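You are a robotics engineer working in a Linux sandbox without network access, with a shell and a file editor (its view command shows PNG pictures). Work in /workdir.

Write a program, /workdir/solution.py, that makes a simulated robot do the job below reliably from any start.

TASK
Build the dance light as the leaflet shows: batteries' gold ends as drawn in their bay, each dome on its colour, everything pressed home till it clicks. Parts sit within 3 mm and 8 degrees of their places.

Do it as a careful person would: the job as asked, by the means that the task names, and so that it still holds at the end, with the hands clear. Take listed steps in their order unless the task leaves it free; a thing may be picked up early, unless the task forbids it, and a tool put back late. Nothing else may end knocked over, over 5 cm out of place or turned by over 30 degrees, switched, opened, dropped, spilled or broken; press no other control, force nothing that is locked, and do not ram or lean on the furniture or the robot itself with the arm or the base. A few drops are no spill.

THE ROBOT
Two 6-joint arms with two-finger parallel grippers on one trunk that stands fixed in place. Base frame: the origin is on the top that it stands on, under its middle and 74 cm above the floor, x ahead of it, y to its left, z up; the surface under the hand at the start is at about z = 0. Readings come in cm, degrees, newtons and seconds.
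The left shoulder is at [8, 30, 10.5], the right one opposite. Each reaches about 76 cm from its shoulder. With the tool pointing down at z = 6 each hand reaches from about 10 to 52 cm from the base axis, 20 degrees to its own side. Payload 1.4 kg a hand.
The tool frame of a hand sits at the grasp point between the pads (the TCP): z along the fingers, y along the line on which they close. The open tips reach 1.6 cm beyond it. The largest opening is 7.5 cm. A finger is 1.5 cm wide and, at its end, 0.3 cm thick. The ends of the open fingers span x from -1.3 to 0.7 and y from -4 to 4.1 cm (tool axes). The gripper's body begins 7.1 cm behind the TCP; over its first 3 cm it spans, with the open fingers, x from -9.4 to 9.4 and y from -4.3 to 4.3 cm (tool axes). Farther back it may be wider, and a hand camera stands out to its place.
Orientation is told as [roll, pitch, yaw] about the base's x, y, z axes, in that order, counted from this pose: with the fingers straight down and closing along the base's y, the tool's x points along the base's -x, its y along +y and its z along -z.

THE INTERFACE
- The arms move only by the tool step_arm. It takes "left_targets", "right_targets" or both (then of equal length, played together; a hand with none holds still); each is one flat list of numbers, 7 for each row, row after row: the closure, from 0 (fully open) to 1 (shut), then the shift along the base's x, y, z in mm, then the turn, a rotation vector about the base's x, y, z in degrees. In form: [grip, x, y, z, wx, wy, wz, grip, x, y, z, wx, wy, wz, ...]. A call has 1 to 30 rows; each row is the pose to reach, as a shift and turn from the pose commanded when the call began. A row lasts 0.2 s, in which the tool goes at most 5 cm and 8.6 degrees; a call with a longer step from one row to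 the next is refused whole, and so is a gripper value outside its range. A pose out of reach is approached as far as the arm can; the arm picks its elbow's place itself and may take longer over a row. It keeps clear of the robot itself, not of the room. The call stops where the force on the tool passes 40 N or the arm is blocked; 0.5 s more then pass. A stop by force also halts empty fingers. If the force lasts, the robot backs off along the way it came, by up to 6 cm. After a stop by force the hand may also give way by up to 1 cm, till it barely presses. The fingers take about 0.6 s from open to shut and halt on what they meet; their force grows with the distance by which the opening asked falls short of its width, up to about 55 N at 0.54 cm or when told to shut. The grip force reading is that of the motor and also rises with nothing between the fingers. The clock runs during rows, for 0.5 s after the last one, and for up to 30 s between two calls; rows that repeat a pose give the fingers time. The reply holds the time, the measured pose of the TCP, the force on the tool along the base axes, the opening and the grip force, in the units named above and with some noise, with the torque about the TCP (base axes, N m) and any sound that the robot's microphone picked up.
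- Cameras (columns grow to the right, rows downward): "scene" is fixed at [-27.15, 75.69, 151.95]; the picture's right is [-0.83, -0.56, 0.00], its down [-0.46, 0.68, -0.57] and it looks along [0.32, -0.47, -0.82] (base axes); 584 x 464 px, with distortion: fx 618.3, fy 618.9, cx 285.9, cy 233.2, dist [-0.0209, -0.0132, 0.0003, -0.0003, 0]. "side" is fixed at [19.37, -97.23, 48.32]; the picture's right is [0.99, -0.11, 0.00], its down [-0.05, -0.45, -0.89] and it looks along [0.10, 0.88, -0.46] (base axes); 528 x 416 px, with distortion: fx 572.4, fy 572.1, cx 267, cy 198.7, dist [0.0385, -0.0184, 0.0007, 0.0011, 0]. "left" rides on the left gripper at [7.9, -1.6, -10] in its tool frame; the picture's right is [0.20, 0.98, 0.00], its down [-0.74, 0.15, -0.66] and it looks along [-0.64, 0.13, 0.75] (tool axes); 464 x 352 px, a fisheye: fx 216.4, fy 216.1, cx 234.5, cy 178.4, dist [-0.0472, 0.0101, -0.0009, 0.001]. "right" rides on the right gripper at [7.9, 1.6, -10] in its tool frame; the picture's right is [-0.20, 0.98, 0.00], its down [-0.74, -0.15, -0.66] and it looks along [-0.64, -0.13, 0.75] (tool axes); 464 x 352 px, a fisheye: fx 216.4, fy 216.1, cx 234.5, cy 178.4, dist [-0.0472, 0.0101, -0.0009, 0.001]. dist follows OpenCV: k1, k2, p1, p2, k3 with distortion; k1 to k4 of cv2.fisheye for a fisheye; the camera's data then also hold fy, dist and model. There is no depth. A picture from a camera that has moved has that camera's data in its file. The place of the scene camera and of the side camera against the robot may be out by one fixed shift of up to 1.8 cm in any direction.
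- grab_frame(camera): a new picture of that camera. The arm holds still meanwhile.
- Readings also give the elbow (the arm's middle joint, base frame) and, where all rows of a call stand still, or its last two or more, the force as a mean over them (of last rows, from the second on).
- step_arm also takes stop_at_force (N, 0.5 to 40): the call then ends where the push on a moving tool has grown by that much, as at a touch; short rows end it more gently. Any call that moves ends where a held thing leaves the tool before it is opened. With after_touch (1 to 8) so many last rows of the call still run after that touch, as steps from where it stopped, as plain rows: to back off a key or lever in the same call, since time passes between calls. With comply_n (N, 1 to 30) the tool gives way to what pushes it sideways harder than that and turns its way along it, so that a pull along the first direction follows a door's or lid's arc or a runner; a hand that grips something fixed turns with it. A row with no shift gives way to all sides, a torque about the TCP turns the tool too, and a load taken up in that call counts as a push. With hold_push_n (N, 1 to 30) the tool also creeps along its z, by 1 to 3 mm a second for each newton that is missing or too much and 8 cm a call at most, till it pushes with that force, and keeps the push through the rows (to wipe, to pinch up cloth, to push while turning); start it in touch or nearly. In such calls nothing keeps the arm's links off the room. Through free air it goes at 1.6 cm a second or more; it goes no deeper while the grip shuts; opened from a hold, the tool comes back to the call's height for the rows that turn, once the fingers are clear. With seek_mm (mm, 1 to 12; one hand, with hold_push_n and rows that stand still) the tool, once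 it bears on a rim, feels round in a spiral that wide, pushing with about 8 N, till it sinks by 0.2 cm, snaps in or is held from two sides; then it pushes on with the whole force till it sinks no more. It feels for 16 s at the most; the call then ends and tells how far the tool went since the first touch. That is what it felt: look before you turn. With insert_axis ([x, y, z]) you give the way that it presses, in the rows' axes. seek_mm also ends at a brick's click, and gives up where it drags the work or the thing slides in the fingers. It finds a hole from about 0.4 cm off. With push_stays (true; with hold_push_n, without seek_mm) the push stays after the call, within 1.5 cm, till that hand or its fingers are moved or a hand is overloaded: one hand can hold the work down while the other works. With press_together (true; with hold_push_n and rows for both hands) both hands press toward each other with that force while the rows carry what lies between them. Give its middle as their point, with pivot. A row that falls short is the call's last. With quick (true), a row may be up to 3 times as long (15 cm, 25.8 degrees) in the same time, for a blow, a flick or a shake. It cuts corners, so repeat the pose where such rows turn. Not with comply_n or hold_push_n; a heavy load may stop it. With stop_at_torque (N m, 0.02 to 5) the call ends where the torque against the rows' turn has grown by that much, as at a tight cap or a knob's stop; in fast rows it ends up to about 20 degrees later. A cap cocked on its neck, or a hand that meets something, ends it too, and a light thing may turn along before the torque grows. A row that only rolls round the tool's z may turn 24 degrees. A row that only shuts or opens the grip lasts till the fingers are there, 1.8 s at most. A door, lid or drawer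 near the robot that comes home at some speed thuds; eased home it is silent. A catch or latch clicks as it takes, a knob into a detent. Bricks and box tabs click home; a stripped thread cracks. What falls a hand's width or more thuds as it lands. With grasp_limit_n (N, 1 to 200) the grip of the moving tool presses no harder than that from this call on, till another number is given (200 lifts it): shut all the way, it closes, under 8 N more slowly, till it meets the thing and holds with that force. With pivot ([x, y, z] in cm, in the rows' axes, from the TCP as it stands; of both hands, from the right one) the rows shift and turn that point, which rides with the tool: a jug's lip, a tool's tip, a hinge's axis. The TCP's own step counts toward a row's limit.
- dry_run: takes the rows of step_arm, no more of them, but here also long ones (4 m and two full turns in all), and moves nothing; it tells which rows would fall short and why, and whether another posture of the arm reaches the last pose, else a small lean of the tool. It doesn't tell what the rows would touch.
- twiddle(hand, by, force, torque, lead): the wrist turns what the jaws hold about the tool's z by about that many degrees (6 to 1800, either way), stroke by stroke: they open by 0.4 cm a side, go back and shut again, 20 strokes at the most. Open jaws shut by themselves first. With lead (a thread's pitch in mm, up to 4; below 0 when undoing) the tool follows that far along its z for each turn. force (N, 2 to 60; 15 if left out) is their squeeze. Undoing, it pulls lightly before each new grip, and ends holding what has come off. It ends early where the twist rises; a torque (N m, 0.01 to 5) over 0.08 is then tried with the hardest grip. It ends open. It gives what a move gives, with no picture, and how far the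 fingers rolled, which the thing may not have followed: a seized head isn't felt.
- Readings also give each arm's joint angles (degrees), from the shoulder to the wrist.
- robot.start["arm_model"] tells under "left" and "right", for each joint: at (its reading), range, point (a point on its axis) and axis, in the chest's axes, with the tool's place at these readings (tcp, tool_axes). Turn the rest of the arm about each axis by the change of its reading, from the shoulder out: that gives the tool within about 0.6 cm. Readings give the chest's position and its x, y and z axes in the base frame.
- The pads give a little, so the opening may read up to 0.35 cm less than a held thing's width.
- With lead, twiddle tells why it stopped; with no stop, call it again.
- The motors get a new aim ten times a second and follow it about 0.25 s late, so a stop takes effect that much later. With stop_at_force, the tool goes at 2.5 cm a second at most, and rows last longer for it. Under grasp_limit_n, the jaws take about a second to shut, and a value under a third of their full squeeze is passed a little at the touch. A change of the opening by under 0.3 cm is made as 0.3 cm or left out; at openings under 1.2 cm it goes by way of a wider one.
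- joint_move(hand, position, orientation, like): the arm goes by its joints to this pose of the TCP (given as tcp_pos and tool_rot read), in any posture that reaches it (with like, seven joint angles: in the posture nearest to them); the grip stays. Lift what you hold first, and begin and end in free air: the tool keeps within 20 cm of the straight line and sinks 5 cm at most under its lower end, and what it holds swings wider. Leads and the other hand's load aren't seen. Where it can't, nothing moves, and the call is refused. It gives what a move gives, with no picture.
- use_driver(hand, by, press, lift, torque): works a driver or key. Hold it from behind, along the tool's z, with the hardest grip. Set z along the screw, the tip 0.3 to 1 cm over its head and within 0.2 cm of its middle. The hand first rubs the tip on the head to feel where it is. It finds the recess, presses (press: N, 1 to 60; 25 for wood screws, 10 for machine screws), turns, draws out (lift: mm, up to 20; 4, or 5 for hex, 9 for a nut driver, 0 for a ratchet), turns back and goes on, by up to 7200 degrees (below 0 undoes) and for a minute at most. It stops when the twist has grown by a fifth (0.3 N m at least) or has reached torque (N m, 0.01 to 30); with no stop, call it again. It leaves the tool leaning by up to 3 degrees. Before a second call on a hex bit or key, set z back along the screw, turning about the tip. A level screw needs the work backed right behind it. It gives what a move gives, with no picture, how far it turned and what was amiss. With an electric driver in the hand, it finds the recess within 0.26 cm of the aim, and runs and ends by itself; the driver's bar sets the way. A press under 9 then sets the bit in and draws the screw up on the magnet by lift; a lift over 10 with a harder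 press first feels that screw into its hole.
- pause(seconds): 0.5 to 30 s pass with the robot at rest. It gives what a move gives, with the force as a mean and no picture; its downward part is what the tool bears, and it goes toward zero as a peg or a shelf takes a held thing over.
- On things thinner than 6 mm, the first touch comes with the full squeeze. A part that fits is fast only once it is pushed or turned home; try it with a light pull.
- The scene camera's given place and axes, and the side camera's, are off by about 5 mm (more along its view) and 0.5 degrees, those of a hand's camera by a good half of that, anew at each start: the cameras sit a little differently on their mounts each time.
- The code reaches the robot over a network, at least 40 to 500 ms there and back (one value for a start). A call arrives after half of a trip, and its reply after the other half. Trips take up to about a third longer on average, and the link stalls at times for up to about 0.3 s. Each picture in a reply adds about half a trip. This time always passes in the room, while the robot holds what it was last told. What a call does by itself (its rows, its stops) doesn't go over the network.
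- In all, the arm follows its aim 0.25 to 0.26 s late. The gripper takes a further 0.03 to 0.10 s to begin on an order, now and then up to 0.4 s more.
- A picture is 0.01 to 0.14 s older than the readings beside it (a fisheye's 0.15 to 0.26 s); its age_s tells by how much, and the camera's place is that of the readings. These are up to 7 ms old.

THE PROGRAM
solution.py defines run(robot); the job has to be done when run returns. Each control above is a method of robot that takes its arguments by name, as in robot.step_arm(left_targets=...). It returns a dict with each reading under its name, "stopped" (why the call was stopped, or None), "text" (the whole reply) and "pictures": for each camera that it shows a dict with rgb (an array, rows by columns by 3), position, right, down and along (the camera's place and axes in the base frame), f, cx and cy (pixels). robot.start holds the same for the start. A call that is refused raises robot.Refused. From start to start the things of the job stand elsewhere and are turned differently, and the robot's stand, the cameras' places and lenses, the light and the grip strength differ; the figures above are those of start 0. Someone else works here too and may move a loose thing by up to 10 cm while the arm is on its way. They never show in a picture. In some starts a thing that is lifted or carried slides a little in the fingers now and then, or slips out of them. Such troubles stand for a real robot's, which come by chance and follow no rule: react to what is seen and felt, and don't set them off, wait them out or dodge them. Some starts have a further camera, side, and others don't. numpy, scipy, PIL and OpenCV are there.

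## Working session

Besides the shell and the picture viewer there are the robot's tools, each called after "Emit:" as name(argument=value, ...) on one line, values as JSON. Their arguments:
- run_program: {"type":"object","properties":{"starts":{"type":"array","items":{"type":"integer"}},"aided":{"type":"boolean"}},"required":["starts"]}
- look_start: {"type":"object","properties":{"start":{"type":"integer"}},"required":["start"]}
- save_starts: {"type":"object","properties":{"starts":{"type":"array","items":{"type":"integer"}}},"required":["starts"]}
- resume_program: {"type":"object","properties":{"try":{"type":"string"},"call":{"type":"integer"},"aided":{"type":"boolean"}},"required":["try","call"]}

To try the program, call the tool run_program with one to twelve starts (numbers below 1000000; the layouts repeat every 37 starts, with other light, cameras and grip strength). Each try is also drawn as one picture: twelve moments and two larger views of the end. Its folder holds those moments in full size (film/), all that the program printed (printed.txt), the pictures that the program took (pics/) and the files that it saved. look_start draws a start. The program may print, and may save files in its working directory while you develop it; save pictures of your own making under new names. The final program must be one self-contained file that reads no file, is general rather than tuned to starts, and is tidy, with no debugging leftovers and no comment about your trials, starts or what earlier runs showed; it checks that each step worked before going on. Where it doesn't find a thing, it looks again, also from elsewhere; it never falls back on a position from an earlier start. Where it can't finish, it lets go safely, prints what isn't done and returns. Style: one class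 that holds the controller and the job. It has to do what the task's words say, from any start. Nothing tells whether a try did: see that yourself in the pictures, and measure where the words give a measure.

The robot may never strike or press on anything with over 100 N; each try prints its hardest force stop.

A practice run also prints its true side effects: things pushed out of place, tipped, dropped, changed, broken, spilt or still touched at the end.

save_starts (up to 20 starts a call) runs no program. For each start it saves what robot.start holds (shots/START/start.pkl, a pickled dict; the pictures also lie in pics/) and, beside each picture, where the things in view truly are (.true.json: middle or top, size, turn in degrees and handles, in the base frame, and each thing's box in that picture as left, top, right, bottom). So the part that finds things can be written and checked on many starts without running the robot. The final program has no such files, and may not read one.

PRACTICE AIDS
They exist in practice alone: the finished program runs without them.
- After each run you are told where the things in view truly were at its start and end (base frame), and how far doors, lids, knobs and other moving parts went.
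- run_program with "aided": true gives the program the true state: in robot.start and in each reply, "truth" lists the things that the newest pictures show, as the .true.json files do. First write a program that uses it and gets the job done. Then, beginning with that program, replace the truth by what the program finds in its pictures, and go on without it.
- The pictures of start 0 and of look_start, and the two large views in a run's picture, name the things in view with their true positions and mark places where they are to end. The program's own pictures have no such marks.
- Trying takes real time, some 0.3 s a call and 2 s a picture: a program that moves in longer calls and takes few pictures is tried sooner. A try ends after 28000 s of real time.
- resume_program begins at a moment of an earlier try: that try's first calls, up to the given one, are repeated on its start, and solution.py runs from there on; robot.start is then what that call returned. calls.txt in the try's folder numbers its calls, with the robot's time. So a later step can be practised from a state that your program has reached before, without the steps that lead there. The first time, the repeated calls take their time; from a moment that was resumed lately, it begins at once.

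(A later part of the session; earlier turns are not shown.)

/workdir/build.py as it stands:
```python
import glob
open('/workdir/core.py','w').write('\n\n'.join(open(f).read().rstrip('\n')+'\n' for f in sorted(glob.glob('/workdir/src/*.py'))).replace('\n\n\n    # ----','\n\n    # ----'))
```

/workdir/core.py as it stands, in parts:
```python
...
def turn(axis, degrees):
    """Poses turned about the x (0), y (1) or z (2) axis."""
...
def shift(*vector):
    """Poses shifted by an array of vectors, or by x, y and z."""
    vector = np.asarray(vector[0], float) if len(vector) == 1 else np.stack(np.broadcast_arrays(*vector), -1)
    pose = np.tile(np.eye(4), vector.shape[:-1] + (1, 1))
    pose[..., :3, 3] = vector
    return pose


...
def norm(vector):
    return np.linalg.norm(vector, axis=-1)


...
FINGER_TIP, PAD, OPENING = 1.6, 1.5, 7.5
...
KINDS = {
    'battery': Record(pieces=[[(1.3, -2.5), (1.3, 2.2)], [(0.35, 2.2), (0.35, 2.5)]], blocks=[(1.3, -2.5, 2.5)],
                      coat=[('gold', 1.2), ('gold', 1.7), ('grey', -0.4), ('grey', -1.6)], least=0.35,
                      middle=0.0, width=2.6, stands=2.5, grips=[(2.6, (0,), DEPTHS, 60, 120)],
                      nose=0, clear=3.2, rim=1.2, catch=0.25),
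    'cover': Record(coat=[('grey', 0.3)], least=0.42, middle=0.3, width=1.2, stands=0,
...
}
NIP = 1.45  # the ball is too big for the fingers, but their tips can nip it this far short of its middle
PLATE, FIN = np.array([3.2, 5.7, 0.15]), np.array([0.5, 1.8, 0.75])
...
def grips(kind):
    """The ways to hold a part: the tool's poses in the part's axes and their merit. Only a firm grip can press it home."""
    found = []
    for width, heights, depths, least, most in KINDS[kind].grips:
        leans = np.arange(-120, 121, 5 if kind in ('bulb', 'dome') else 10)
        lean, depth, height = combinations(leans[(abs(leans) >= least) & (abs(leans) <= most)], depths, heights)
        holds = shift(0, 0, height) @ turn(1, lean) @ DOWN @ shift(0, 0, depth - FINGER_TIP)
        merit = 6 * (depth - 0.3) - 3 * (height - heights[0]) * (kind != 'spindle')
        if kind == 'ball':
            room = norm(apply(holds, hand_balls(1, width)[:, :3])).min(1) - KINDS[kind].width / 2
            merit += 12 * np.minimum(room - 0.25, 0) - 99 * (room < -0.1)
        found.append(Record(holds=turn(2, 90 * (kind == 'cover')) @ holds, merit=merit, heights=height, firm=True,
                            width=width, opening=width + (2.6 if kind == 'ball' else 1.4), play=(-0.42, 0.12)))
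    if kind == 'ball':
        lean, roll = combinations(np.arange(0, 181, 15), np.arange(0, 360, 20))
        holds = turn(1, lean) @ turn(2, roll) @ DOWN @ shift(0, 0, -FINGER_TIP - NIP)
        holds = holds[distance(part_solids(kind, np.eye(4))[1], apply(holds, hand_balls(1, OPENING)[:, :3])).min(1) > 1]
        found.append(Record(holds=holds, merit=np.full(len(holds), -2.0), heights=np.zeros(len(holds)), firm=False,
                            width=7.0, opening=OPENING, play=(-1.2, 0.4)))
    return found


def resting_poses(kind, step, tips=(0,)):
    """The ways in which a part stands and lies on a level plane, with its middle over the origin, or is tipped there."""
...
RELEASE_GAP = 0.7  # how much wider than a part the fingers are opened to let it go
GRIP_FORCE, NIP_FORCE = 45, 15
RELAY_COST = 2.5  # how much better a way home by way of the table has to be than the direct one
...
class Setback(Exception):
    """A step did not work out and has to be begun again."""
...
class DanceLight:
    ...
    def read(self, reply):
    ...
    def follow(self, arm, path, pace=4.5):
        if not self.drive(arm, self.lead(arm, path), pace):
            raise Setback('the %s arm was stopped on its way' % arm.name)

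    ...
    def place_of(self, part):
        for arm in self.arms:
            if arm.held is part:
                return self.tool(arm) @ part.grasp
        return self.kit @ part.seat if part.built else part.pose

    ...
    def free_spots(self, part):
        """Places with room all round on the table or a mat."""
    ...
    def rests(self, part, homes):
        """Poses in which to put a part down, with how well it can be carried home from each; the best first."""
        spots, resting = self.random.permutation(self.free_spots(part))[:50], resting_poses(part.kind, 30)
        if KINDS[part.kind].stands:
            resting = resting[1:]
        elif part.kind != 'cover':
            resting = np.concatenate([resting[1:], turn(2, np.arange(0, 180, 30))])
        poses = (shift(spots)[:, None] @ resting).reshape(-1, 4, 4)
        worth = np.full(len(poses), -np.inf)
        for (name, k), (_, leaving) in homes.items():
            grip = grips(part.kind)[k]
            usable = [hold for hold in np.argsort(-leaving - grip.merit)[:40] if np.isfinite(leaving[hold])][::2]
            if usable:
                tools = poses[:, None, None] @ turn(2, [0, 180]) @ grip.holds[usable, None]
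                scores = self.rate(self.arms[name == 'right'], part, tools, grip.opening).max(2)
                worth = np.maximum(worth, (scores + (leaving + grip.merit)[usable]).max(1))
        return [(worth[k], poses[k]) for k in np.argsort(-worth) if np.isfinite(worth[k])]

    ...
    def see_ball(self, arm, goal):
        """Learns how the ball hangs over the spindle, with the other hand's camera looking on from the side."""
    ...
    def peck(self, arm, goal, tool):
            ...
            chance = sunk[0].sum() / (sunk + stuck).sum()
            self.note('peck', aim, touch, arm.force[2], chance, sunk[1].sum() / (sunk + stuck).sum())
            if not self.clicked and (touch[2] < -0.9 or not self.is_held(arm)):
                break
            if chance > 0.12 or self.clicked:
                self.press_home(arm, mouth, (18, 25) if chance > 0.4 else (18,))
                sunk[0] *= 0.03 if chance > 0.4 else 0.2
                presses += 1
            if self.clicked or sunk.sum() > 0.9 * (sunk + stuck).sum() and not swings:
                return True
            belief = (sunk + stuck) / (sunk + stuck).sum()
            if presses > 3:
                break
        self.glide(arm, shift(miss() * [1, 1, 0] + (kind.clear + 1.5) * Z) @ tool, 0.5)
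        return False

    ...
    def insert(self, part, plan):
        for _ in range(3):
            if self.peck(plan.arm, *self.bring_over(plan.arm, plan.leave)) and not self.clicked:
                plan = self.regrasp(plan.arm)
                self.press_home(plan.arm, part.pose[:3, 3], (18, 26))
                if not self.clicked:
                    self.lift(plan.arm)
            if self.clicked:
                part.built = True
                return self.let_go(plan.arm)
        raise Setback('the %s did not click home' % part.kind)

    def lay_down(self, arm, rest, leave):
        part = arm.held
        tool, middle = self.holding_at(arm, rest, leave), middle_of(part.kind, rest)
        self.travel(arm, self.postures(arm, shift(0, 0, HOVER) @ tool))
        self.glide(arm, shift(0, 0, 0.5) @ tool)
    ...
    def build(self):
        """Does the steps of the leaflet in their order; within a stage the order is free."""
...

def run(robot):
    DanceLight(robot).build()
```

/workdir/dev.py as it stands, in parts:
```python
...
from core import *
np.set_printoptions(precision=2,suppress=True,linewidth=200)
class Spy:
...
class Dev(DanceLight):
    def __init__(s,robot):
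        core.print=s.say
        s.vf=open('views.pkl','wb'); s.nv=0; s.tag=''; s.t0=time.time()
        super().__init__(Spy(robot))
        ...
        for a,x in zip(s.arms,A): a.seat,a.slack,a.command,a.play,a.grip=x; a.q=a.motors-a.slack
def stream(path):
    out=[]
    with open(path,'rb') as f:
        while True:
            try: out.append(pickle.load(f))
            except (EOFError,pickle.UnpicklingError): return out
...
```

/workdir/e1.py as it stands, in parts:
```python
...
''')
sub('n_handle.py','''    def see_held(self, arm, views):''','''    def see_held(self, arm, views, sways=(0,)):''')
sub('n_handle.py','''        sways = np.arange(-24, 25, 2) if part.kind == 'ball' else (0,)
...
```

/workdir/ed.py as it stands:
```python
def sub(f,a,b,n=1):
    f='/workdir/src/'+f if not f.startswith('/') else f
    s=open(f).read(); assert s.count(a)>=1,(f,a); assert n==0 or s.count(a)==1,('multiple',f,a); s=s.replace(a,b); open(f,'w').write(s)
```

```bash
cd /workdir; cat src/d_partvision.py; cat src/e_room.py
```

```text
# ---------------------------------------------------------------- seeing the parts

TINTS = np.array([[0.58, 1.0, 0.6], [0.58, -1.0, 0.6], [0.58, 0, -1.2]], np.float32)


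def looks(view):
    """For each thing that a pixel may show, the pixels that look like it."""
    if not hasattr(view, 'looks'):
        rgb = cv2.GaussianBlur(view.rgb, (0, 0), 0.8).astype(np.float32) + 1
        grey = (view.free > 0) & (np.ptp(rgb, axis=2) < 0.18 * rgb.max(2)) & (rgb.max(2) > 60)
        cast = np.median(rgb[grey], 0) if grey.any() else np.full(3, 100)
        rgb /= cast * np.clip(1, *np.array([0.9, 1.4]) * rgb[view.free > 0].mean() / cast.mean())
        hue, saturation, value = np.moveaxis(cv2.cvtColor(rgb, cv2.COLOR_RGB2HSV), -1, 0)
        around = cv2.morphologyEx(value, cv2.MORPH_OPEN, np.ones((25, 25), np.uint8))
        contrast = np.abs(value - cv2.GaussianBlur(value, (0, 0), 2)) / (value + 0.3)

        def tinted(low, high, least, most):
            return (hue > low) & (hue < high) & (saturation > least) & (saturation < most)
        masks = dict(colour_masks(view, 0.38), mat=tinted(150, 198, 0.16, 0.55), tub=tinted(198, 230, 0.16, 0.55),
                     wood=tinted(15, 55, 0.22, 0.6) & (value > 0.8), gold=tinted(25, 58, 0.45, 1),
                     table=(saturation < 0.1) & (value > 0.5), paper=(saturation < 0.2) & (value > 1.15),
                     grey=saturation < 0.2, white=(saturation < 0.33) & (value > np.clip(1.3 * around, 0.9, 1.15)),
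                     pale=np.clip(2.5 * (value - np.maximum(around, 0.75) - 0.15), 0, 1) * (saturation < 0.33),
                     glitter=np.clip(20 * contrast - 0.3, 0, 1) * (saturation < 0.5))
        view.looks = {name: np.uint8(mask * 255.0) for name, mask in masks.items()}
    return view.looks


def look_at(view, name, pixels):
    """From 0 to 1: how much the pixels have the named look."""
    return sample(looks(view)[name], pixels) * np.float32(1 / 255)


def edge_field(view):
    """For each pixel the doubled direction of its edge, as a vector that grows to length one with the contrast."""
    if not hasattr(view, 'edges'):
        tints = cv2.GaussianBlur(view.rgb.astype(np.float32), (0, 0), 1.0) @ TINTS
        across, down = cv2.Sobel(tints, -1, 1, 0, ksize=1), cv2.Sobel(tints, -1, 0, 1, ksize=1)
        xx, yy, xy = (across * across).sum(2), (down * down).sum(2), (across * down).sum(2)
        view.grain = np.percentile((xx + yy)[view.free > 0], 35)
        field = np.dstack([xx - yy, 2 * xy]) / (xx + yy + 5 * view.grain + 30)[..., None]
        view.edges = np.round(field * 10000).astype(np.int16)
    return view.edges


def edge_match(view, pixels, normals):
    """From -1 to 1: how well the picture's edges run along an outline."""
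    field = sample(edge_field(view), pixels) / 10000
    x, y = normals[..., 0], normals[..., 1]
    return field[..., 0] * (x * x - y * y) + field[..., 1] * 2 * x * y


def outline(view, kind, pose, spacing=0.16):
    """A part's outline in a picture: points in the part's axes, their pixels, and the outward normals there."""
    eye = frame(view.pose[:3, 3], pose[:3, 3] - view.pose[:3, 3])
    to_eye = invert(eye) @ pose
    hulls = []
    for piece in pieces(kind):
        local = apply(to_eye, piece)
        flat = (local[:, :2] / local[:, 2:] * to_eye[2, 3]).astype(np.float32)
        order = cv2.convexHull(flat, returnPoints=False)[:, 0]
        order = np.r_[order, order[0]]
        hulls.append((piece[order], flat[order]))
    points, tangents, counts, lens = [], [], [], apply(invert(pose), view.pose[:3, 3])
    for index, (corners, flat) in enumerate(hulls):
        run = np.r_[0, np.cumsum(norm(np.diff(flat, axis=0)) + 1e-6)]
        marks = np.linspace(0, run[-1], int(np.clip(run[-1] / spacing, 8, 70 if kind == 'ball' else 110)), endpoint=False) + 0.03
        side = np.minimum(np.searchsorted(run, marks) - 1, len(run) - 2)
        share = ((marks - run[side]) / np.diff(run)[side])[:, None]
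        spots, keep = flat[side] + share * np.diff(flat, axis=0)[side], np.ones(len(marks), bool)
        for other, (_, rim) in enumerate(hulls[:3] if kind == 'ball' else hulls):
            if kind == 'ball' and index > 2:  # the flat ends of its stub and its socket show against the ball too
                keep &= lens[2] / corners[0, 2] > 1.8
            elif other != index and kind != 'cover':
                along = unit(np.diff(rim, axis=0))
                away = spots[:, None] - rim[:-1]
                keep &= (away[..., 0] * along[:, 1] - away[..., 1] * along[:, 0]).max(1) > 0.06
        step = np.diff(corners, axis=0)[side]
        counts.append(len(marks))
        points.append((corners[side] + share * step)[keep])
        tangents.append(unit(step)[keep])
    bright = (np.arange(sum(map(len, points))) < len(points[0])) & (kind == 'bulb')
    points, tangents = np.vstack(points), np.vstack(tangents)
    if kind == 'bulb' and lens[2] < 0:  # its underside is dark metal, so the white ends at the near rim
        mirror = np.eye(3) - 2 * np.outer(*[unit(lens * [1, 1, 0])] * 2)
        under = bright & (points[:, 2] < 1e-6)
        points[under], tangents[under] = points[under] @ mirror, tangents[under] @ mirror
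    pixels = project(view, apply(pose, points))
    normals = unit(project(view, apply(pose, points + 0.01 * tangents)) - pixels)[:, ::-1] * [1, -1]
    seen = is_free(view, pixels)
    bright &= view.plain and eye[2, 2] < -0.5
    return Record(points=points[seen], pixels=pixels[seen], normals=normals[seen], bright=bright[seen],
                  share=seen.mean(), length=counts[0] * seen.mean())


def matches(views, kind, pose, shifts):
    """How well a part explains the edges in the pictures, at each of some small shifts from a pose."""
    total, weight = np.zeros(len(shifts)), 0.05
    for view in views:
        rim = outline(view, kind, pose)
        if len(rim.points):
            middle = middle_of(kind, pose)
            pixels = rim.pixels + (project(view, middle + shifts) - project(view, middle))[:, None]
            fit = edge_match(view, pixels, rim.normals)
            if rim.bright.any():
                inner, outer = (sample(view.rgb, pixels + k * rim.normals)[..., 0] + 15.0 for k in (-1.3, 1.3))
                fit = np.where(rim.bright, np.minimum(fit, np.tanh(4 * np.log(inner / outer))), fit)
            total += rim.share * (fit - 0.3).sum(1) / rim.length
            weight += rim.share
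    return 0.3 * weight / (weight + 0.1) + total / weight


def match(views, kind, pose):
    return matches(views, kind, pose, np.zeros((1, 3)))[0]


def scan(views, part, poses, reach, step, normal=Z, caution=0.04):
    """The poses, each shifted across the normal by up to reach to where it fits best; the best first."""
    steps = step * np.arange(-(reach // step), reach // step + 1)
    shifts = apply(frame(np.zeros(3), normal), np.stack(combinations(steps, steps, [0]), 1))
    found = []
    for pose in poses:
        fit = matches(views, part.kind, pose, shifts) - caution * norm(shifts) / reach
        pose = shift(shifts[fit.argmax()]) @ pose
        found.append((fit.max() + looks_right(views, part, pose), pose))
    return [pose for _, pose in sorted(found, key=lambda item: -item[0])]


def colour_steps(view, rim, reach):
    """Where across an outline the colour changes most, and by how much against the picture's grain."""
    steps = np.arange(-reach - 1, reach + 1.01, 0.25)
    line = rim.pixels[:, None] + steps[:, None] * rim.normals[:, None]
    sideways = rim.normals[:, None, ::-1] * [1, -1]
    profile = sum(sample(view.rgb, line + k * sideways).astype(np.float32) for k in (-1, 0, 1)) @ TINTS / 3
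    change = gaussian_filter1d(profile, 3, axis=1, order=1, mode='nearest')
    change = 8 * norm(change) * ~(rim.bright[:, None] & (change[..., 0] > 0))
    edge_field(view)
    change /= np.sqrt(view.grain + 6)
    favour = np.log(change + 0.1) - 0.35 * (steps / reach) ** 2
    peaks = (change[:, 4:-4] >= change[:, 3:-5]) & (change[:, 4:-4] >= change[:, 5:-3])
    peak = np.where(peaks, favour[:, 4:-4], -9).argmax(1) + 4
    before, top, after = (change[np.arange(len(peak)), peak + k] for k in (-1, 0, 1))
    offsets = steps[peak] + 0.25 * np.clip((before - after) / (2 * (before - 2 * top + after) - 1e-9), -1, 1)
    return offsets, top * peaks.any(1)


def refine(views, kind, pose, axes, spread, reaches=(0.3, 0.15, 0.1)):
    """Fits a part's outline to the pictures. It may shift and turn along the given axes by about the given spread."""
    change, rest = np.zeros(6), invert(axes) @ pose
    for search in reaches:
        pose = axes @ twist(change) @ rest
        nudged = np.array([axes @ twist(change + 1e-3 * e) @ rest for e in np.eye(6)])
        normal, right = np.diag(1 / np.square(spread)), -change / np.square(spread)
        for view in views:
            rim = outline(view, kind, pose)
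            if len(rim.points) < 6:
                continue
            reach = max(1.5, round(2 * search * view.focal[0] / norm(pose[:3, 3] - view.pose[:3, 3])) / 2)
            offsets, strength = colour_steps(view, rim, reach)
            slope = 1e3 * ((project(view, apply(nudged, rim.points)) - rim.pixels) * rim.normals).sum(-1).T
            slope = np.c_[slope, np.ones(len(slope))]
            weight = np.clip(strength / 3 - 0.6, 0, 1) / np.where((kind == 'ball') & (norm(rim.points) < 4), 1.1, 0.6) ** 2
            leeway = np.r_[0.07, 0.07, 0.07, 0.3, 0.3, 0.3, 0.3]
            step = np.zeros(7)
            for _ in range(3):
                trust = weight / (1 + ((offsets - slope @ step) / (0.3 * reach)) ** 2)
                mine, pull = slope.T @ (slope * trust[:, None]), slope.T @ (trust * offsets)
                step = np.linalg.solve(mine + np.diag(1 / np.r_[0.3, 0.3, 0.3, 10, 10, 10, 0.3] ** 2), pull)
            soften = np.linalg.inv(np.eye(7) + mine * leeway ** 2)
            normal, right = normal + (soften @ mine)[:6, :6], right + (soften @ pull)[:6]
        change = change + np.linalg.solve(normal, right)
    return axes @ twist(change) @ rest


def swatch(views, pose, radius, height):
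    """The mean colour of a band round a part."""
    total, weight = np.full(3, 1e-3), 1e-5
    for view in views:
        eye = apply(invert(pose), view.pose[:3, 3])
        angle = np.radians(heading(eye) + np.array([-30, 0, 30]))
        pixels = project(view, apply(pose, np.c_[radius * np.cos(angle), radius * np.sin(angle), np.full(3, height)]))
        shares = is_free(view, pixels) * (1.01 - unit(eye)[2] ** 2)
        total, weight = total + shares @ sample(view.rgb, pixels), weight + shares.sum()
    return total / weight


def warmth(colour):
    return ((colour[0] + colour[1]) / 2 - colour[2]) / (colour.max() + 10)


def hole_below(views, pose):
    """Above zero if the lower end of the knob shows a dark hole and the upper end none."""
    total = 0
    for view in views:
        facing = unit(view.pose[:3, 3] - pose[:3, 3]) @ pose[:3, 2]
        face = np.vstack([circle(radius, 1.8 * (facing > 0), 8) for radius in (0.15, 0.7)])
        pixels = project(view, apply(pose, face))
        if is_free(view, pixels).all():
            middle, rim = sample(view.rgb, pixels).reshape(2, -1).mean(1) + 10
            total -= facing * (0.88 - middle / rim)
    return total


def looks_right(views, part, pose):
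    """A mark, about zero if all is well, for how the part's colours and its two ends suit the pose."""
    wrong, count = 0, 1e-3
    for view in views:
        across = KINDS[part.kind].width * unit(np.cross(pose[:3, 2], view.pose[:3, 3] - pose[:3, 3]))
        for look, height in KINDS[part.kind].coat:
            pixels = project(view, apply(pose, height * Z) + np.outer([-0.25, 0, 0.25], across))
            free = is_free(view, pixels)
            wrong, count = wrong + free @ (1 - look_at(view, look or part.colour, pixels)), count + free.sum()
    mark = -0.6 * wrong / count
    if part.kind == 'bulb':
        mark += 0.15 * np.tanh(12 * (warmth(swatch(views, pose, 0.6, 1.5)) - warmth(swatch(views, pose, 0.7, 0.5))))
    if part.kind == 'knob':
        mark += 0.15 * np.tanh(5 * hole_below(views, pose) - 10 * max(abs(warmth(swatch(views, pose, 1.0, 0.9))) - 0.06, 0))
    return mark


def merit_of(views, part, pose):
    return match(views, part.kind, pose) + looks_right(views, part, pose)


def locate(views, part, place, levels, reach, step, tips=(0,)):
    """Finds how a part rests on one of the levels near a place.

    Gives the pose, how well it fits, and by how much that is better than with the part turned quite otherwise.
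    """
    kind, rivals = part.kind, []
    poses = (shift(*place[:2], levels)[:, None] @ resting_poses(kind, step, tips)).reshape(-1, 4, 4)
    for pose in scan(views, part, poses, reach, max(0.12, reach / 12)):
        if len(rivals) < 4 and all(angle_between(pose[:3, 2], other[:3, 2]) + 60 * abs(pose[2, 3] - other[2, 3]) > 40
                                   for other in rivals):
            rivals.append(pose)
    poses = [refine(views, kind, pose, shift(middle_of(kind, pose)), [0.2, 0.2, 0.1, 0.5, 0.5, 10], (0.2, 0.15, 0.1))
             for pose in rivals]
    merits = np.array([merit_of(views, part, pose) for pose in poses])
    pose = poses[merits.argmax()]
    others = angle_between(np.array(poses)[:, :3, 2], pose[:3, 2]) > 50
    return pose, merits.max(), merits.max() - merits[others].max(initial=0)


def locate_closely(views, part, levels):
    """As locate, near where the part is thought to be; it may also lean on something."""
    kind, place = part.kind, middle_of(part.kind, part.pose)
    pose, fit, lead = locate(views, part, place, levels, 1.2, 15)
    if fit < 0.7 and kind in ('bulb', 'dome', 'battery', 'ball'):
        tips = np.arange(-90, 31, 15) if kind == 'ball' else (-24, 24)
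        pose, fit, lead = max((pose, fit, lead), locate(views, part, place, levels, 1.2, 20, tips),
                              key=lambda found: found[1] - 0.06 * (found[0] is not pose))
    leaning = refine(views, kind, pose, shift(middle_of(kind, pose)), [0.3, 0.3, 0.3, 12, 12, 12], (0.3, 0.2, 0.15, 0.1))
    gain = merit_of(views, part, leaning) - fit
    return (leaning, fit + gain, lead) if gain > 0.06 else (pose, fit, lead)
# ---------------------------------------------------------------- seeing the room

CELL = 0.25
CELLS = np.stack(np.meshgrid(np.arange(0, 84, CELL), np.arange(-72, 72, CELL), indexing='ij'), -1)
MAT_SIZE = np.array([29.4, 21.0])
LEAFLET_SIZE, LEAFLET_LEAN = (42, 30), 27
TUB_HEIGHT, WOOD_HEIGHT = 11, 0.8


def clarity(view, points, pixels=None):
    """How well a picture shows points on the table: best from near and above."""
    away = view.pose[:3, 3] - points
    return (30 * np.maximum(away[..., 2], 0) / norm(away) ** 2) ** 3 * is_free(view, project(view, points) if pixels is None else pixels)


def clearest(views, place):
    """The two or three pictures that show a place best."""
    marks = np.array([clarity(view, np.r_[place, 1] + circle(1.5, 0, 4)).min() for view in views])
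    return [views[k] for rank, k in enumerate(np.argsort(-marks)[:3]) if marks[k] >= (0, 0.03, 0.2)[rank] * marks.max()]


def overhead(views, height, *names, backdrop=None):
    """Maps of a level plane: how well each cell is seen, and how much it has of each of the named looks.

    With a backdrop, only what is seen against its cells counts.
    """
    points = np.dstack([CELLS, np.broadcast_to(height, CELLS.shape[:2])]).astype(np.float32)
    seen, maps = 1e-3, [0] * len(names)
    for view in views:
        pixels, eye = project(view, points), view.pose[:3, 3]
        weight = np.float32(clarity(view, points, pixels))
        if backdrop is not None:
            weight *= at_cells(backdrop, points + (points - eye) * points[..., 2:] / (eye[2] - points[..., 2:]))
        seen = seen + weight
        maps = [total + weight * look_at(view, name, pixels) for total, name in zip(maps, names)]
    return [seen] + [total / seen for total in maps]


def mean_over(chart, size):
    """The mean of a map over a rectangle round each cell."""
    cells = 2 * np.round(np.array(size) / CELL / 2).astype(int) + 1
    return cv2.blur(np.float32(chart), (int(cells[1]), int(cells[0])), borderType=cv2.BORDER_CONSTANT)


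def peaks(chart, apart, least, most):
    """The places of a map's highest peaks."""
    chart, found = chart.copy(), []
    while len(found) < most and chart.max() > least:
        found.append(CELLS[np.unravel_index(chart.argmax(), chart.shape)])
        chart[norm(CELLS - found[-1]) < apart] = 0
    return found


def at_cells(chart, places):
    return sample(np.float32(chart), ((places[..., :2] - CELLS[0, 0]) / CELL)[..., ::-1])


def patches(mask, least):
    """The upright rectangles (middle, half size) round a map's patches that cover at least so much."""
    stats = cv2.connectedComponentsWithStats(np.uint8(mask))[2][1:]
    return [(CELLS[0, 0] + CELL * (np.array([top, left]) + np.array([rows - 1, columns - 1]) / 2),
             CELL * np.array([rows, columns]) / 2) for left, top, columns, rows, area in stats if area * CELL ** 2 > least]


def room_round(solids, height):
    """How far each cell of a level plane is from the solids."""
    points = np.dstack([CELLS, np.broadcast_to(height, CELLS.shape[:2])])
    return np.min([distance(solid, points) for solid in solids], 0)


def ground(room, places):
    """The height of the table, or of a mat, at the places."""
    return MAT * np.any([(np.abs(places[..., :2] - mat) < MAT_SIZE / 2).all(-1) for mat in room.mats], 0)


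def map_room(views):
    """The mats, the leaflet, the tub and the wall, and which cells are open table."""
    mat = overhead(views, MAT, 'mat')[1]
    room = Record(mats=peaks(mean_over(mat, MAT_SIZE), MAT_SIZE[0], 0.4, 2))
    if len(room.mats) < 2:
        return None
    room.solids = [box(shift(*middle, MAT / 2), (*MAT_SIZE / 2, MAT / 2)) for middle in room.mats]

    seen, paper, table = overhead(views, 0, 'paper', 'table')
    strip = mean_over(paper, (1.5, LEAFLET_SIZE[0]))
    foot = peaks(np.roll(strip, -3, 0) - np.roll(strip, 4, 0), 1, 0.25, 1)
    if not foot:
        return None
    x, y, yaw = combinations(np.arange(-1.5, 1.6, CELL), np.arange(-6, 6.1, 0.5), np.arange(-10, 11))
    feet = shift(foot[0][0] + x, foot[0][1] + y, 0) @ turn(2, yaw)
    inside = np.stack(combinations((0.4, 0.9), np.linspace(-0.49, 0.49, 40) * LEAFLET_SIZE[0], [0]), 1)
    foot = feet[(at_cells(paper, apply(feet, inside)) - at_cells(paper, apply(feet, inside - 1.3 * X))).sum(1).argmax()]
    tall = [box(foot @ turn(1, LEAFLET_LEAN) @ shift(10, 0, LEAFLET_SIZE[1] / 2),
                (10.2, LEAFLET_SIZE[0] / 2 + 0.5, LEAFLET_SIZE[1] / 2 + 0.5))]

    tub = mean_over(overhead(views, TUB_HEIGHT, 'tub')[1], (1, 1)) > 0.6
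    tall += [box(shift(*middle, TUB_HEIGHT / 2), (*half + 0.7, TUB_HEIGHT / 2 + 0.5)) for middle, half in patches(tub, 40)]

    beside = np.abs(np.abs(CELLS[0, :, 1] - foot[1, 3]) - LEAFLET_SIZE[0] / 2 - 18) < 10
    rows = np.average(table[:, beside], 1, seen[:, beside]) > 0.4
    tall.append(box(shift(CELLS[rows, 0, 0].max(initial=foot[0, 3] + 15) + 10, 0, 30), (10, 90, 30)))

    bare = cv2.morphologyEx(np.uint8(table + mat > 0.5), cv2.MORPH_CLOSE, np.ones((41, 41), np.uint8)) > 0
    room.open = bare & (room_round(tall + ROBOT_FEET, 0.1) > 0.3) & (CELLS[..., 0] > 5)
    room.solids += tall
    return room


def find_wood(views, room, parts):
    """The wooden rings, rails and holders on the mats."""
    wood = (overhead(views, MAT + 0.6, 'wood')[1] > 0.4) & (mean_over(ground(room, CELLS), (1.5, 1.5)) > 0.99 * MAT)
    for part in parts:
        if part.kind in ('battery', 'dome', 'ball'):
            wood &= norm(CELLS - part.pose[:2, 3]) > 0.5 + np.abs(skin(part.kind, 8) @ part.pose[:2, :3].T).max()
    return [box(shift(*middle, MAT + WOOD_HEIGHT / 2), (*half, WOOD_HEIGHT / 2), half.min())
            for middle, half in patches(wood, 0.4)]


def cover_chart(edges):
    """How much like the outline of the cover a map's edges are round each cell."""
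    points = np.stack(combinations(*[np.arange(-28, 29) * CELL] * 2, [0]), 1)
    best = 0
    for yaw in range(0, 180, 6):
        away = distance(box(turn(2, yaw), PLATE * [1, 1, 100]), points).reshape(57, 57)
        rim, inner = np.abs(away) < 0.3, (away < -0.6) & (away > -1.6)
        best = np.maximum(best, cv2.filter2D(np.float32(edges), -1, np.float32(rim / rim.sum() - inner / inner.sum())))
    return best


def levels_near(room, place):
    """The heights of what a part near a place may rest on."""
    return np.unique(ground(room, place[:2] + circle(2, 0, 8)[:, :2]))


def find_parts(views, room, where):
    """The parts that rest on the given cells, the plainest first."""
    level = ground(room, CELLS)
    *colours, gold, pale, wood, mat, table, edges = overhead(
        views, level + 1.2, *HUES, 'gold', 'pale', 'wood', 'mat', 'table', 'glitter', backdrop=room.open)[1:]
    flat = overhead(views, level + 0.3, 'glitter', backdrop=room.open)[1]
    glitter = mean_over(overhead(views, level + 4.2, 'glitter')[1], (5, 5)) * (room_round(room.solids[2:], 3.75) > 3)
    odd = mean_over(0.5 * edges + 0.5 * np.where(level > 0, 1 - mat, 1 - table) - wood, (1.5, 1.5))
    odd *= (mean_over(room.open, (6, 6)) > 0.99) * (1 - 3 * np.abs(mean_over(level, (3, 3)) - level))
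    # What to look for: kinds, colour, a map of where they may be, its least peak, how many peaks, and how far off.
    searches = [(['dome'], colour, mean_over(chart, (2, 2)), 0.35, 3, 1.0) for colour, chart in zip(HUES, colours)]
    searches += [(['battery'], None, mean_over(gold, (1.5, 1.5)), 0.25, 6, 2.2),
                 (['ball'], None, glitter, 0.3, 3, 2.4),
                 (['cover'], None, cover_chart(flat), 0.06, 5, 1.0),
                 (['bulb', 'knob'], None, mean_over(pale, (1, 1)), 0.3, 14, 0.8),
                 (['spindle'], None, odd, 0.3, 6, 1.2)]
    parts, space = [], np.where(where & room.open, 9.0, 0.0)
    for kinds, colour, chart, least, most, reach in searches:
        margin = 0.3 if 'bulb' in kinds else 0.9
        for place in peaks(chart * (space > margin), 1.3 * max(reach, KINDS[kinds[0]].width), least, most):
            if at_cells(space, place) > margin:
                near = clearest(views, place)
                guesses = [Record(kind=kind, colour=colour, seat=None, built=False) for kind in kinds]
                for part in guesses:
                    part.pose, part.fit, _ = locate(near, part, place, levels_near(room, place), reach, 30)
                part = max(guesses, key=lambda part: part.fit - 0.14 * (part.kind == 'knob'))
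                DEBUG.append((kinds, colour, place, at_cells(chart, place).round(2), [round(float(f.fit), 2) for f in guesses], middle_of(part.kind, part.pose), part.pose[:3, 2]))
                part.fit -= 0.12 * (part.kind == 'spindle' and part.pose[2, 2] < 0.5)
                if part.fit > KINDS[part.kind].least:
                    parts.append(part)
                    space = np.minimum(space, room_round(part_solids(part.kind, part.pose), middle_of(part.kind, part.pose)[2]))
    return sorted(parts, key=lambda part: -part.fit)
DEBUG = []


def gold_side(view, kit, seat):
    """Above zero if the battery drawn on the bay's floor at a seat has its gold end toward the base's y."""
    total = 0
    for sign in (1, -1):
        points = apply(kit, np.stack(combinations(BAY[0] + np.array([-0.5, 0, 0.5]), seat + sign * np.array([0.9, 1.3, 1.7]),
                                                  [BAY[2]]), 1))
        pixels = project(view, points)
        colours = sample(view.rgb, pixels)[is_free(view, pixels) & ~hidden(view, points, kit_solids(kit))]
        if len(colours) < 6:
            return 0
        total += sign * warmth(colours.mean(0))
    return total
```

```bash
cd /workdir; cat ed.py lg.py; python3 lg.py 026_start35 150 600 kit,inspect,stock 125 | head -60; grep -n "stands" src/*.py | cut -c1-150
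```

```text
def sub(f,a,b,n=1):
    f='/workdir/src/'+f if not f.startswith('/') else f
    s=open(f).read(); assert s.count(a)>=1,(f,a); assert n==0 or s.count(a)==1,('multiple',f,a); s=s.replace(a,b); open(f,'w').write(s)
import sys,re,glob
run=glob.glob(f'/workdir/runs/{sys.argv[1]}')[0]; a=int(sys.argv[2]) if len(sys.argv)>2 else 0; b=int(sys.argv[3]) if len(sys.argv)>3 else 99999
skip=sys.argv[4].split(',') if len(sys.argv)>4 else []
for l in open(run+'/log.txt'):
    m=re.match(r'\[(\d+) \d+s\] (\S+)',l)
    if m and a<=int(m.group(1))<=b and m.group(2) not in skip:
        l=re.sub(r' +',' ',l.rstrip()).replace('[ ','[').replace(' ]',']').replace(' None',''); l=re.sub(r'(?<![0-9])0\.(?=[0-9])','.',l)
        print(re.sub(r' \d+s\]',']',l)[:int(sys.argv[5]) if len(sys.argv)>5 else 150])
[150] hover [-.11 -.04 .16] .24 -.0
[153] shut 1.9 [-.11 .09 .79]
[163] held [.11 -.33 -.28] 1.98 .27 1.9
[166] spindle [.14 .06 -.07] .42 [-18.87 -6.08 1.41] [.87 .5 -.01]
[167] held [-.47 .71 .11] 7.27 .82 1.9
[172] peck [0. 0. 0.] [-.13 .14 1.04] 3.7 .0 .0
[174] spindle [-.05 .08 -.12] .33 [-18.89 -6.3 1.57] [.86 .5 -0.]
[175] held [.04 -.01 -.01] .22 .71 1.9
[178] peck [.04 -.04 -.06] [-.04 -.05 1.05] 4.8 .0 .0
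[180] spindle [-.07 .16 -.06] .27 [-18.9 -6.31 1.57] [.87 .5 -.01]
[181] held [.11 .07 -.1] .81 .78 1.9
[184] peck [.12 .04 -.07] [.21 .14 .94] 3.8 .0 .0
[186] spindle [.03 .12 -.31] .35 [-18.9 -6.31 1.55] [.86 .5 -.02]
[187] held [.06 -.06 .25] .25 .76 1.9
[191] peck [.08 -.08 -.1] [.19 -.12 1.19] 5.8 .0 .0
[193] spindle [-.12 .03 -.12] .23 [-18.9 -6.31 1.55] [.86 .5 -.02]
[194] held [-.01 .19 -.35] .47 .81 1.9
[198] peck [-.08 -.12 -.07] [-.29 -.16 .88] 5.8 .0 .0
[200] spindle [-.09 .06 -.15] .23 [-18.9 -6.31 1.56] [.86 .5 -.04]
[201] held [.08 0. .01] .44 .8 1.9
[206] peck [.04 .08 -.1] [.17 .19 -.16] 5.2 .81 .09
[207] press 18 [-.02 -.1 -.53] [-2.7 -.2 18.4] False
[208] press 25 [-.1 -.08 -.62] [-3.2 -2. 18.6] False
[211] spindle [.01 .09 -.23] .33 [-18.91 -6.31 1.56] [.86 .5 -.03]
[212] held [.03 -.15 .18] .52 .79 1.9
[217] peck [.08 .16 -.11] [.12 .12 -.02] 5.0 .29 .7
[218] press 18 [-.02 -.08 -.52] [-3.6 -1.9 18.6] False
[221] spindle [-.08 .06 -.18] .17 [-18.91 -6.31 1.57] [.87 .5 -.03]
[222] held [-.16 .28 -.15] 1.78 .81 1.9
[226] peck [.08 .16 -.12] [.04 .16 .85] 3.2 .0 .01
[228] spindle [.06 .11 -.28] .34 [-18.89 -6.3 1.58] [.86 .5 -.03]
[229] held [.06 -.32 .29] 2.12 .74 1.9
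[234] peck [.12 .12 -.14] [.02 .09 .09] 3.7 .09 .89
[236] spindle [-.02 .08 -.15] .22 [-18.91 -6.31 1.61] [.86 .51 -.03]
[237] held [-.11 .21 -.25] 1.77 .8 1.9
[241] peck [.08 .12 -.12] [.2 .17 .95] 5.9 .0 .0
[243] spindle [.03 .1 -.19] .28 [-18.91 -6.31 1.62] [.86 .5 -.02]
[244] held [.08 -.07 -0.] .93 .75 1.9
[248] peck [.08 .08 -.13] [.1 .04 .94] 4.9 .0 .0
[250] spindle [-.07 .04 .08] .23 [-18.91 -6.3 1.59] [.86 .5 -.03]
[251] held [.02 .03 -.01] .23 .81 1.9
[256] peck [.08 .16 -.14] [-.05 .27 -.11] 5.9 .08 .9
[258] spindle [.05 .1 -.21] .21 [-18.91 -6.3 1.62] [.86 .5 -.04]
[259] held [.05 .01 -.02] .42 .81 1.9
[264] peck [.04 .2 -.15] [.26 .12 -.13] 4.5 .05 .81
[266] spindle [.08 .19 -.26] .33 [-18.91 -6.3 1.62] [.86 .51 -.03]
[267] held [-.06 -.1 .21] .55 .82 1.9
[272] peck [.08 .2 -.15] [-.01 .14 .05] 6.8 .06 .93
[285] held [-.05 .28 -.2] 1.52 1.08 1.9
[287] spindle [.05 -.07 -.2] .36 [-19.39 -2.51 1.12] [.87 .5 -.03]
[288] held [.21 -.4 .1] 2.41 .87 1.9
[293] peck [0. 0. 0.] [-.02 .08 1.02] 4.0 .0 .0
[295] spindle [-.03 .03 -.21] .27 [-19.42 -2.53 1.05] [.86 .5 -.03]
[296] held [.06 -.03 -.28] .91 .87 1.9
[301] peck [0. -.08 -.08] [-.2 -.08 .7] 6.6 .01 .0
[303] spindle [-.1 .01 -.21] .23 [-19.44 -2.55 .97] [.86 .5 -.04]
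[304] held [.15 -.15 -.03] 1.26 .9 1.9
[309] peck [.08 -.08 -.21] [.41 -.08 -.28] 5.8 .7 .08
[310] press 18 [-.01 -.03 -.71] [-5.2 -1.1 16.7] True
[318] The dance light is built.
src/b_shapes.py:107:#   coat    how it looks at some heights; None stands for its own colour
src/b_shapes.py:109:#   middle  the height of its middle, width its thickness there, stands its own height when upright in its holder
src/b_shapes.py:118:                      middle=0.0, width=2.6, stands=2.5, grips=[(2.6, (0,), DEPTHS, 60, 120)],
src/b_shapes.py:120:    'cover': Record(coat=[('grey', 0.3)], least=0.42, middle=0.3, width=1.2, stands=0,
src/b_shapes.py:124:                   middle=0.9, width=1.4, stands=0.75, grips=[(1.4, (0.85, 1.05), DEPTHS, 0, 110)],
src/b_shapes.py:128:                   middle=1.6, width=2.8, stands=0, grips=[(2.8, (1.6,), DEPTHS, 0, 110)],
src/b_shapes.py:131:                   middle=0.9, width=2.0, stands=0, grips=[(2.0, (1.1,), DEPTHS, 0, 110)],
src/b_shapes.py:135:                      middle=2.6, width=1.2, stands=1.2, grips=[(1.2, (2.0, 3.0), DEPTHS, 0, 110)],
src/b_shapes.py:140:                   middle=0.0, width=7.9, stands=4.53, grips=[(1.95, (5.0, 5.25), DEPTHS, 0, 105)],
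src/b_shapes.py:194:    """The ways in which a part stands and lies on a level plane, with its middle over the origin, or is tipped there."""
src/b_shapes.py:201:    return np.concatenate([[shift(0, 0, KINDS[kind].stands)], lying])
src/k_control.py:290:        """Learns from a picture of the base where it stands and how the arm is truly built.
src/k_control.py:355:        """Looks over the whole table to learn what stands where; every other time from nearer by."""
src/m_plan.py:65:        if KINDS[part.kind].stands:
```

```bash
cd /workdir; for s in 5 7 19 30 34; do echo == $s; python3 lg.py 026_start$s 0 2000 kit,stock,spindle,held,peck,press 130 | awk '/=====.*ball/{f=1} f' | grep -E "plan|shut|Setback|the |hover" | cut -c1-110 | head -24; done
```

```text
== 5
[122] plan right [32. -32. 4.58] 5.41 7.0 [.02 -0. -1.] [-.01 -.02 -1.] [-13.54 -.98 116.53 63.27 93.27 86.69]
[126] hover [-.05 -.16 -.06] .21 -.0
[131] shut 7.04 [-.01 .09 3.06]
[132] Setback: the right arm was stopped on its way
[192] plan right [32. -32. 4.58] 5.41 1.95 [.16 -.14 -.98] [.16 .28 -.95] [-37.41 .17 132.52 48.61 73.72 82.44
[196] hover [-.07 -.04 .06] .24 -.0
[201] shut 1.88 [.11 -.05 1.02]
[216] plan right True 10.63 1.95 [.44 .69 -.58] [-.24 .73 -.64] [28.72 -13.03 119.14 59.47 42.74 106.83]
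[220] hover [0. -.03 -.01] .36 -.0
[226] shut 1.88 [-.05 -.25 .84]
== 7
[154] plan right [46. -42. 3.78] 6.86 7.0 [.37 .33 -.87] [-.01 -.02 -1.] [-22.99 34.2 72.97 73.76 91.04 99.2]
[158] hover [.02 -.01 .09] .78 -.0
[161] shut 7.12 [-.07 -.06 2.78]
[179] plan right True 11.62 1.95 [.24 .41 -.88] [.85 -.18 -.5] [70.86 32.43 71.91 64.99 148.9 -100.79]
[183] hover [-.31 .09 -.17] .37 -.0
[186] shut .0 [-.12 -.08 .7]
[189] Setback: the fingers missed the ball
[201] plan right True 11.55 1.95 [.53 .46 -.71] [.85 -.18 -.5] [70.86 32.43 71.91 64.99 148.9 -100.79]
[205] hover [-.01 -.09 .02] .09 -.0
[208] shut 1.88 [-.37 -.06 .58]
[322] Setback: the ball cannot be brought over its place in this grasp
[343] plan right True 11.56 1.95 [-.13 .21 -.97] [.85 -.18 -.5] [70.77 32.62 71.64 64.78 149. -100.93]
[347] hover [.29 .51 .33] .22 -.0
[350] shut 1.92 [-.04 0. .77]
== 19
[329] plan right True 11.35 1.95 [.49 -.05 -.87] [.85 -.18 -.5] [75.52 17.68 93.2 68.78 150.3 -94.55]
[333] hover [.18 .1 .2] .69 -.0
[338] shut 1.89 [.11 .05 .98]
== 30
[121] plan right [38. -16. 4.58] 5.62 7.0 [.13 .51 -.85] [.47 -.21 -.86] [32.53 5.35 111.96 43.02 115.08 51.03
[125] hover [.04 .2 -.06] .48 -.0
[129] shut 7.02 [-.02 -.02 3.07]
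[149] Setback: the ball is not where it was seen
[191] plan right [42. -14. 4.58] 5.66 7.0 [.57 -.36 -.74] [.69 -0. -.72] [32.18 .77 124.39 14.62 111.26 24.23]
[195] hover [0. .03 .18] .22 -.0
[201] shut 6.88 [-.14 .14 3.1]
[202] Setback: the right arm was stopped on its way
[254] plan right True 10.55 1.95 [.07 -.07 -1.] [-.2 .61 -.77] [36.32 26.38 69.05 68.62 51.54 112.88]
[258] hover [-.03 .01 .04] .74 -.0
[261] shut 1.87 [-.07 0. .84]
== 34
[124] plan left [44. 20. 3.78] 5.91 7.0 [.53 -.48 -.7] [-0. -.28 -.96] [12.25 27.25 82.6 69.72 73.56 -75.67]
[128] hover [-.1 -.09 .2] .81 -.0
[131] shut 6.89 [-.06 -.05 2.95]
[132] Setback: the left arm was stopped on its way
[198] plan left [44. 20. 3.78] 4.98 7.0 [.65 .29 -.7] [-.05 -.72 -.69] [-10.68 41.01 84.13 72.97 44.72 65.15]
[202] hover [.04 .05 -.03] .27 -.0
[208] shut 7.3 [-.35 .12 3.33]
[209] Setback: the left arm was stopped on its way
[259] plan left [44. 20. 3.78] 5.93 7.0 [.54 -.48 -.69] [-0. -.52 -.86] [4.69 25.86 87.14 67.16 58.26 -82.81]
[263] hover [.23 .02 .53] .69 -.0
[266] shut 6.9 [-.01 .11 2.95]
[267] Setback: the left arm was stopped on its way
[318] plan left [44. 20. 3.78] 4.98 7.0 [.48 -.69 -.54] [.15 -.74 -.65] [-12.58 28.6 106.74 48.72 39.92 87.7]
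[322] hover [-.11 .02 -.13] .68 -.0
[325] shut 6.62 [-.05 .08 3.02]
[326] Setback: the left arm was stopped on its way
[370] plan left [44. 20. 3.78] 4.97 7.0 [.48 -.69 -.54] [.15 -.74 -.65] [-12.56 28.65 106.68 48.75 39.92 87.69
[374] hover [.06 -.22 .39] .35 -.0
[380] shut 6.82 [-.1 -.02 3.03]
[383] Setback: the left arm was stopped on its way
[435] Setback: the ball is not where it was seen
[485] plan left [44. 20. 3.78] 5.93 1.95 [.8 -.25 -.55] [-0. .33 -.95] [31.47 49.08 63.49 80.9 105.21 -55.6]
[489] hover [.08 -.33 .23] .71 -.0
[492] shut 1.91 [-.17 .25 .85]
```

```bash
cd /workdir; cat > e2.py <<'EOF'
from ed import sub
sub('b_shapes.py',"#   middle  the height of its middle, width its thickness there, stands its own height when upright in its holder\n",
"#   middle  the height of its middle, width its thickness there\n#   stands  its own heights when it is found upright, foot that at which it may be stood on the table, if at all\n")
sub('b_shapes.py',"width=2.6, stands=2.5,","width=2.6, stands=[2.5], foot=None,")
sub('b_shapes.py',"width=1.2, stands=0,","width=1.2, stands=[], foot=None,")
sub('b_shapes.py',"stands=0.75,","stands=[0.75], foot=None,")
sub('b_shapes.py',"width=2.8, stands=0,","width=2.8, stands=[0], foot=0,")
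sub('b_shapes.py',"width=2.0, stands=0,","width=2.0, stands=[0], foot=0,")
sub('b_shapes.py',"stands=1.2,","stands=[1.2], foot=None,")
sub('b_shapes.py',"stands=4.53,","stands=[4.53, 4.25], foot=4.25,")
sub('b_shapes.py',"np.concatenate([[shift(0, 0, KINDS[kind].stands)], lying])","np.concatenate([shift(0, 0, np.array(KINDS[kind].stands)), lying])")
sub('b_shapes.py',"NIP = 1.45","NIP = 1.15")
sub('b_shapes.py',"np.full(len(holds), -2.0)","np.full(len(holds), -6.0)")
sub('b_shapes.py',"width=7.0, opening=OPENING, play=(-1.2, 0.4)","width=7.1, opening=OPENING, play=(-1.2, 0.36)")
sub('k_control.py',"GRIP_FORCE, NIP_FORCE = 45, 15","GRIP_FORCE, NIP_FORCE = 45, 20")
sub('k_control.py',"raise Setback('the %s arm was stopped on its way' % arm.name)","raise Setback('the %s arm was stopped: %s' % (arm.name, self.reply['stopped']))")
sub('m_plan.py',"""        spots, resting = self.random.permutation(self.free_spots(part))[:50], resting_poses(part.kind, 30)
        if KINDS[part.kind].stands:
            resting = resting[1:]
        elif part.kind != 'cover':
            resting = np.concatenate([resting[1:], turn(2, np.arange(0, 180, 30))])
""","""        kind, spots = KINDS[part.kind], self.random.permutation(self.free_spots(part))[:50]
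        resting = resting_poses(part.kind, 30)[len(kind.stands):]
        if kind.foot is not None:
            resting = np.concatenate([resting, shift(0, 0, kind.foot) @ turn(2, np.arange(0, 180, 30))])
""")
sub('n_handle.py',"""            if self.clicked or sunk.sum() > 0.9 * (sunk + stuck).sum() and not swings:
                return True
""","""            if self.clicked:
                return True
            if swings and touch[2] < aim[2] + 0.4:
                self.see_ball(arm, goal)
                if norm((self.place_of(part) - goal)[:3, 3]) < 0.55:
                    return True
            elif sunk.sum() > 0.9 * (sunk + stuck).sum():
                return True
""")
EOF
python3 e2.py; python3 build.py
cat > mk.py <<'EOF'
"""solution.py = core + dev harness, self-contained. usage: mk.py [only kinds comma] """
import sys,re
exec(open('/workdir/build.py').read())
core=open('/workdir/core.py').read(); dev=open('/workdir/dev.py').read()
dev=dev[dev.index('np.set_printoptions'):dev.index('def stream')].replace('core.print=s.say',"globals()['print']=s.say")
dev=re.sub(r'(?<![\w.\'])print\(','builtins.print(',dev)
extra=sys.argv[1] if len(sys.argv)>1 else 'pass'
open('/workdir/solution.py','w').write(core[:core.index('def run(robot)')]+'import builtins,pickle,time\n'+dev+f'def run(robot):\n    d=Dev(robot); {extra}\n    d.build()\n')
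EOF
python3 mk.py; python3 -c "
import solution as s, numpy as np
print(s.resting_poses('ball',30).shape, s.resting_poses('dome',30).shape, s.resting_poses('cover',30).shape)"; tail -45 solution.py | grep -n print | cut -c1-140; sed -n 1,60p src/a_geometry.py
```

```text
(14, 4, 4) (13, 4, 4) (12, 4, 4)
7:        globals()['print']=s.say
16:        builtins.print(f"[{s.robot.n} {s.reply['time']:.0f}s]",*[(round(float(x),2) if isinstance(x,(float,np.floating)) else x) for x in
19:        if s.said<5 or not t.startswith('Setback'): builtins.print(f'[{s.robot.n}]',t[:110])
"""Builds the dance light: batteries, cover, bulbs, domes, knob, spindle and mirror ball.

Lengths are in cm, angles in degrees, poses are 4 x 4 matrices in the robot's base frame.
The pose of a part has its z along the part's axis, pointing up once the part is built in.
"""
from functools import lru_cache
from types import SimpleNamespace as Record

import cv2
import numpy as np
from scipy.ndimage import gaussian_filter1d
from scipy.optimize import least_squares
from scipy.spatial.transform import Rotation

# ---------------------------------------------------------------- poses

X, Y, Z = np.eye(3)


def turn(axis, degrees):
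    """Poses turned about the x (0), y (1) or z (2) axis."""
    angle = np.radians(degrees)
    pose = np.zeros(np.shape(angle) + (4, 4))
    i, j = (axis + 1) % 3, (axis + 2) % 3
    pose[..., axis, axis] = pose[..., 3, 3] = 1
    pose[..., i, i] = pose[..., j, j] = np.cos(angle)
    pose[..., j, i] = np.sin(angle)
    pose[..., i, j] = -np.sin(angle)
    return pose


def shift(*vector):
    """Poses shifted by an array of vectors, or by x, y and z."""
    vector = np.asarray(vector[0], float) if len(vector) == 1 else np.stack(np.broadcast_arrays(*vector), -1)
    pose = np.tile(np.eye(4), vector.shape[:-1] + (1, 1))
    pose[..., :3, 3] = vector
    return pose


def twist(six):
    """The pose given by a shift and a rotation vector."""
    pose = shift(six[:3])
    pose[:3, :3] = cv2.Rodrigues(np.radians(np.asarray(six[3:6], float)))[0]
    return pose


def untwist(pose):
    """Shift and rotation vector of poses."""
    return np.concatenate([pose[..., :3, 3], Rotation.from_matrix(pose[..., :3, :3]).as_rotvec(degrees=True)], -1)


def invert(pose):
    result = np.zeros_like(pose)
    result[..., :3, :3] = np.swapaxes(pose[..., :3, :3], -1, -2)
    result[..., :3, 3] = -np.einsum('...ji,...j->...i', pose[..., :3, :3], pose[..., :3, 3])
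    result[..., 3, 3] = 1
    return result


def apply(pose, points):
```

```bash
cd /workdir; cat > mon.sh <<'EOF'
while true; do echo "$(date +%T) $(free -m | awk '/Mem/{print $3,$7}') $(ps -eo rss,cputimes,comm | awk '/python/{printf "%d:%d ",$1/1024,$2}')" >> /workdir/mon.log; sleep 120; done
EOF
nohup bash mon.sh >/dev/null 2>&1 &
df -h /workdir | tail -1; du -sh runs
```

```text
/dev/vda        252G  4.2G   77G   6% /
2.5G	runs
```

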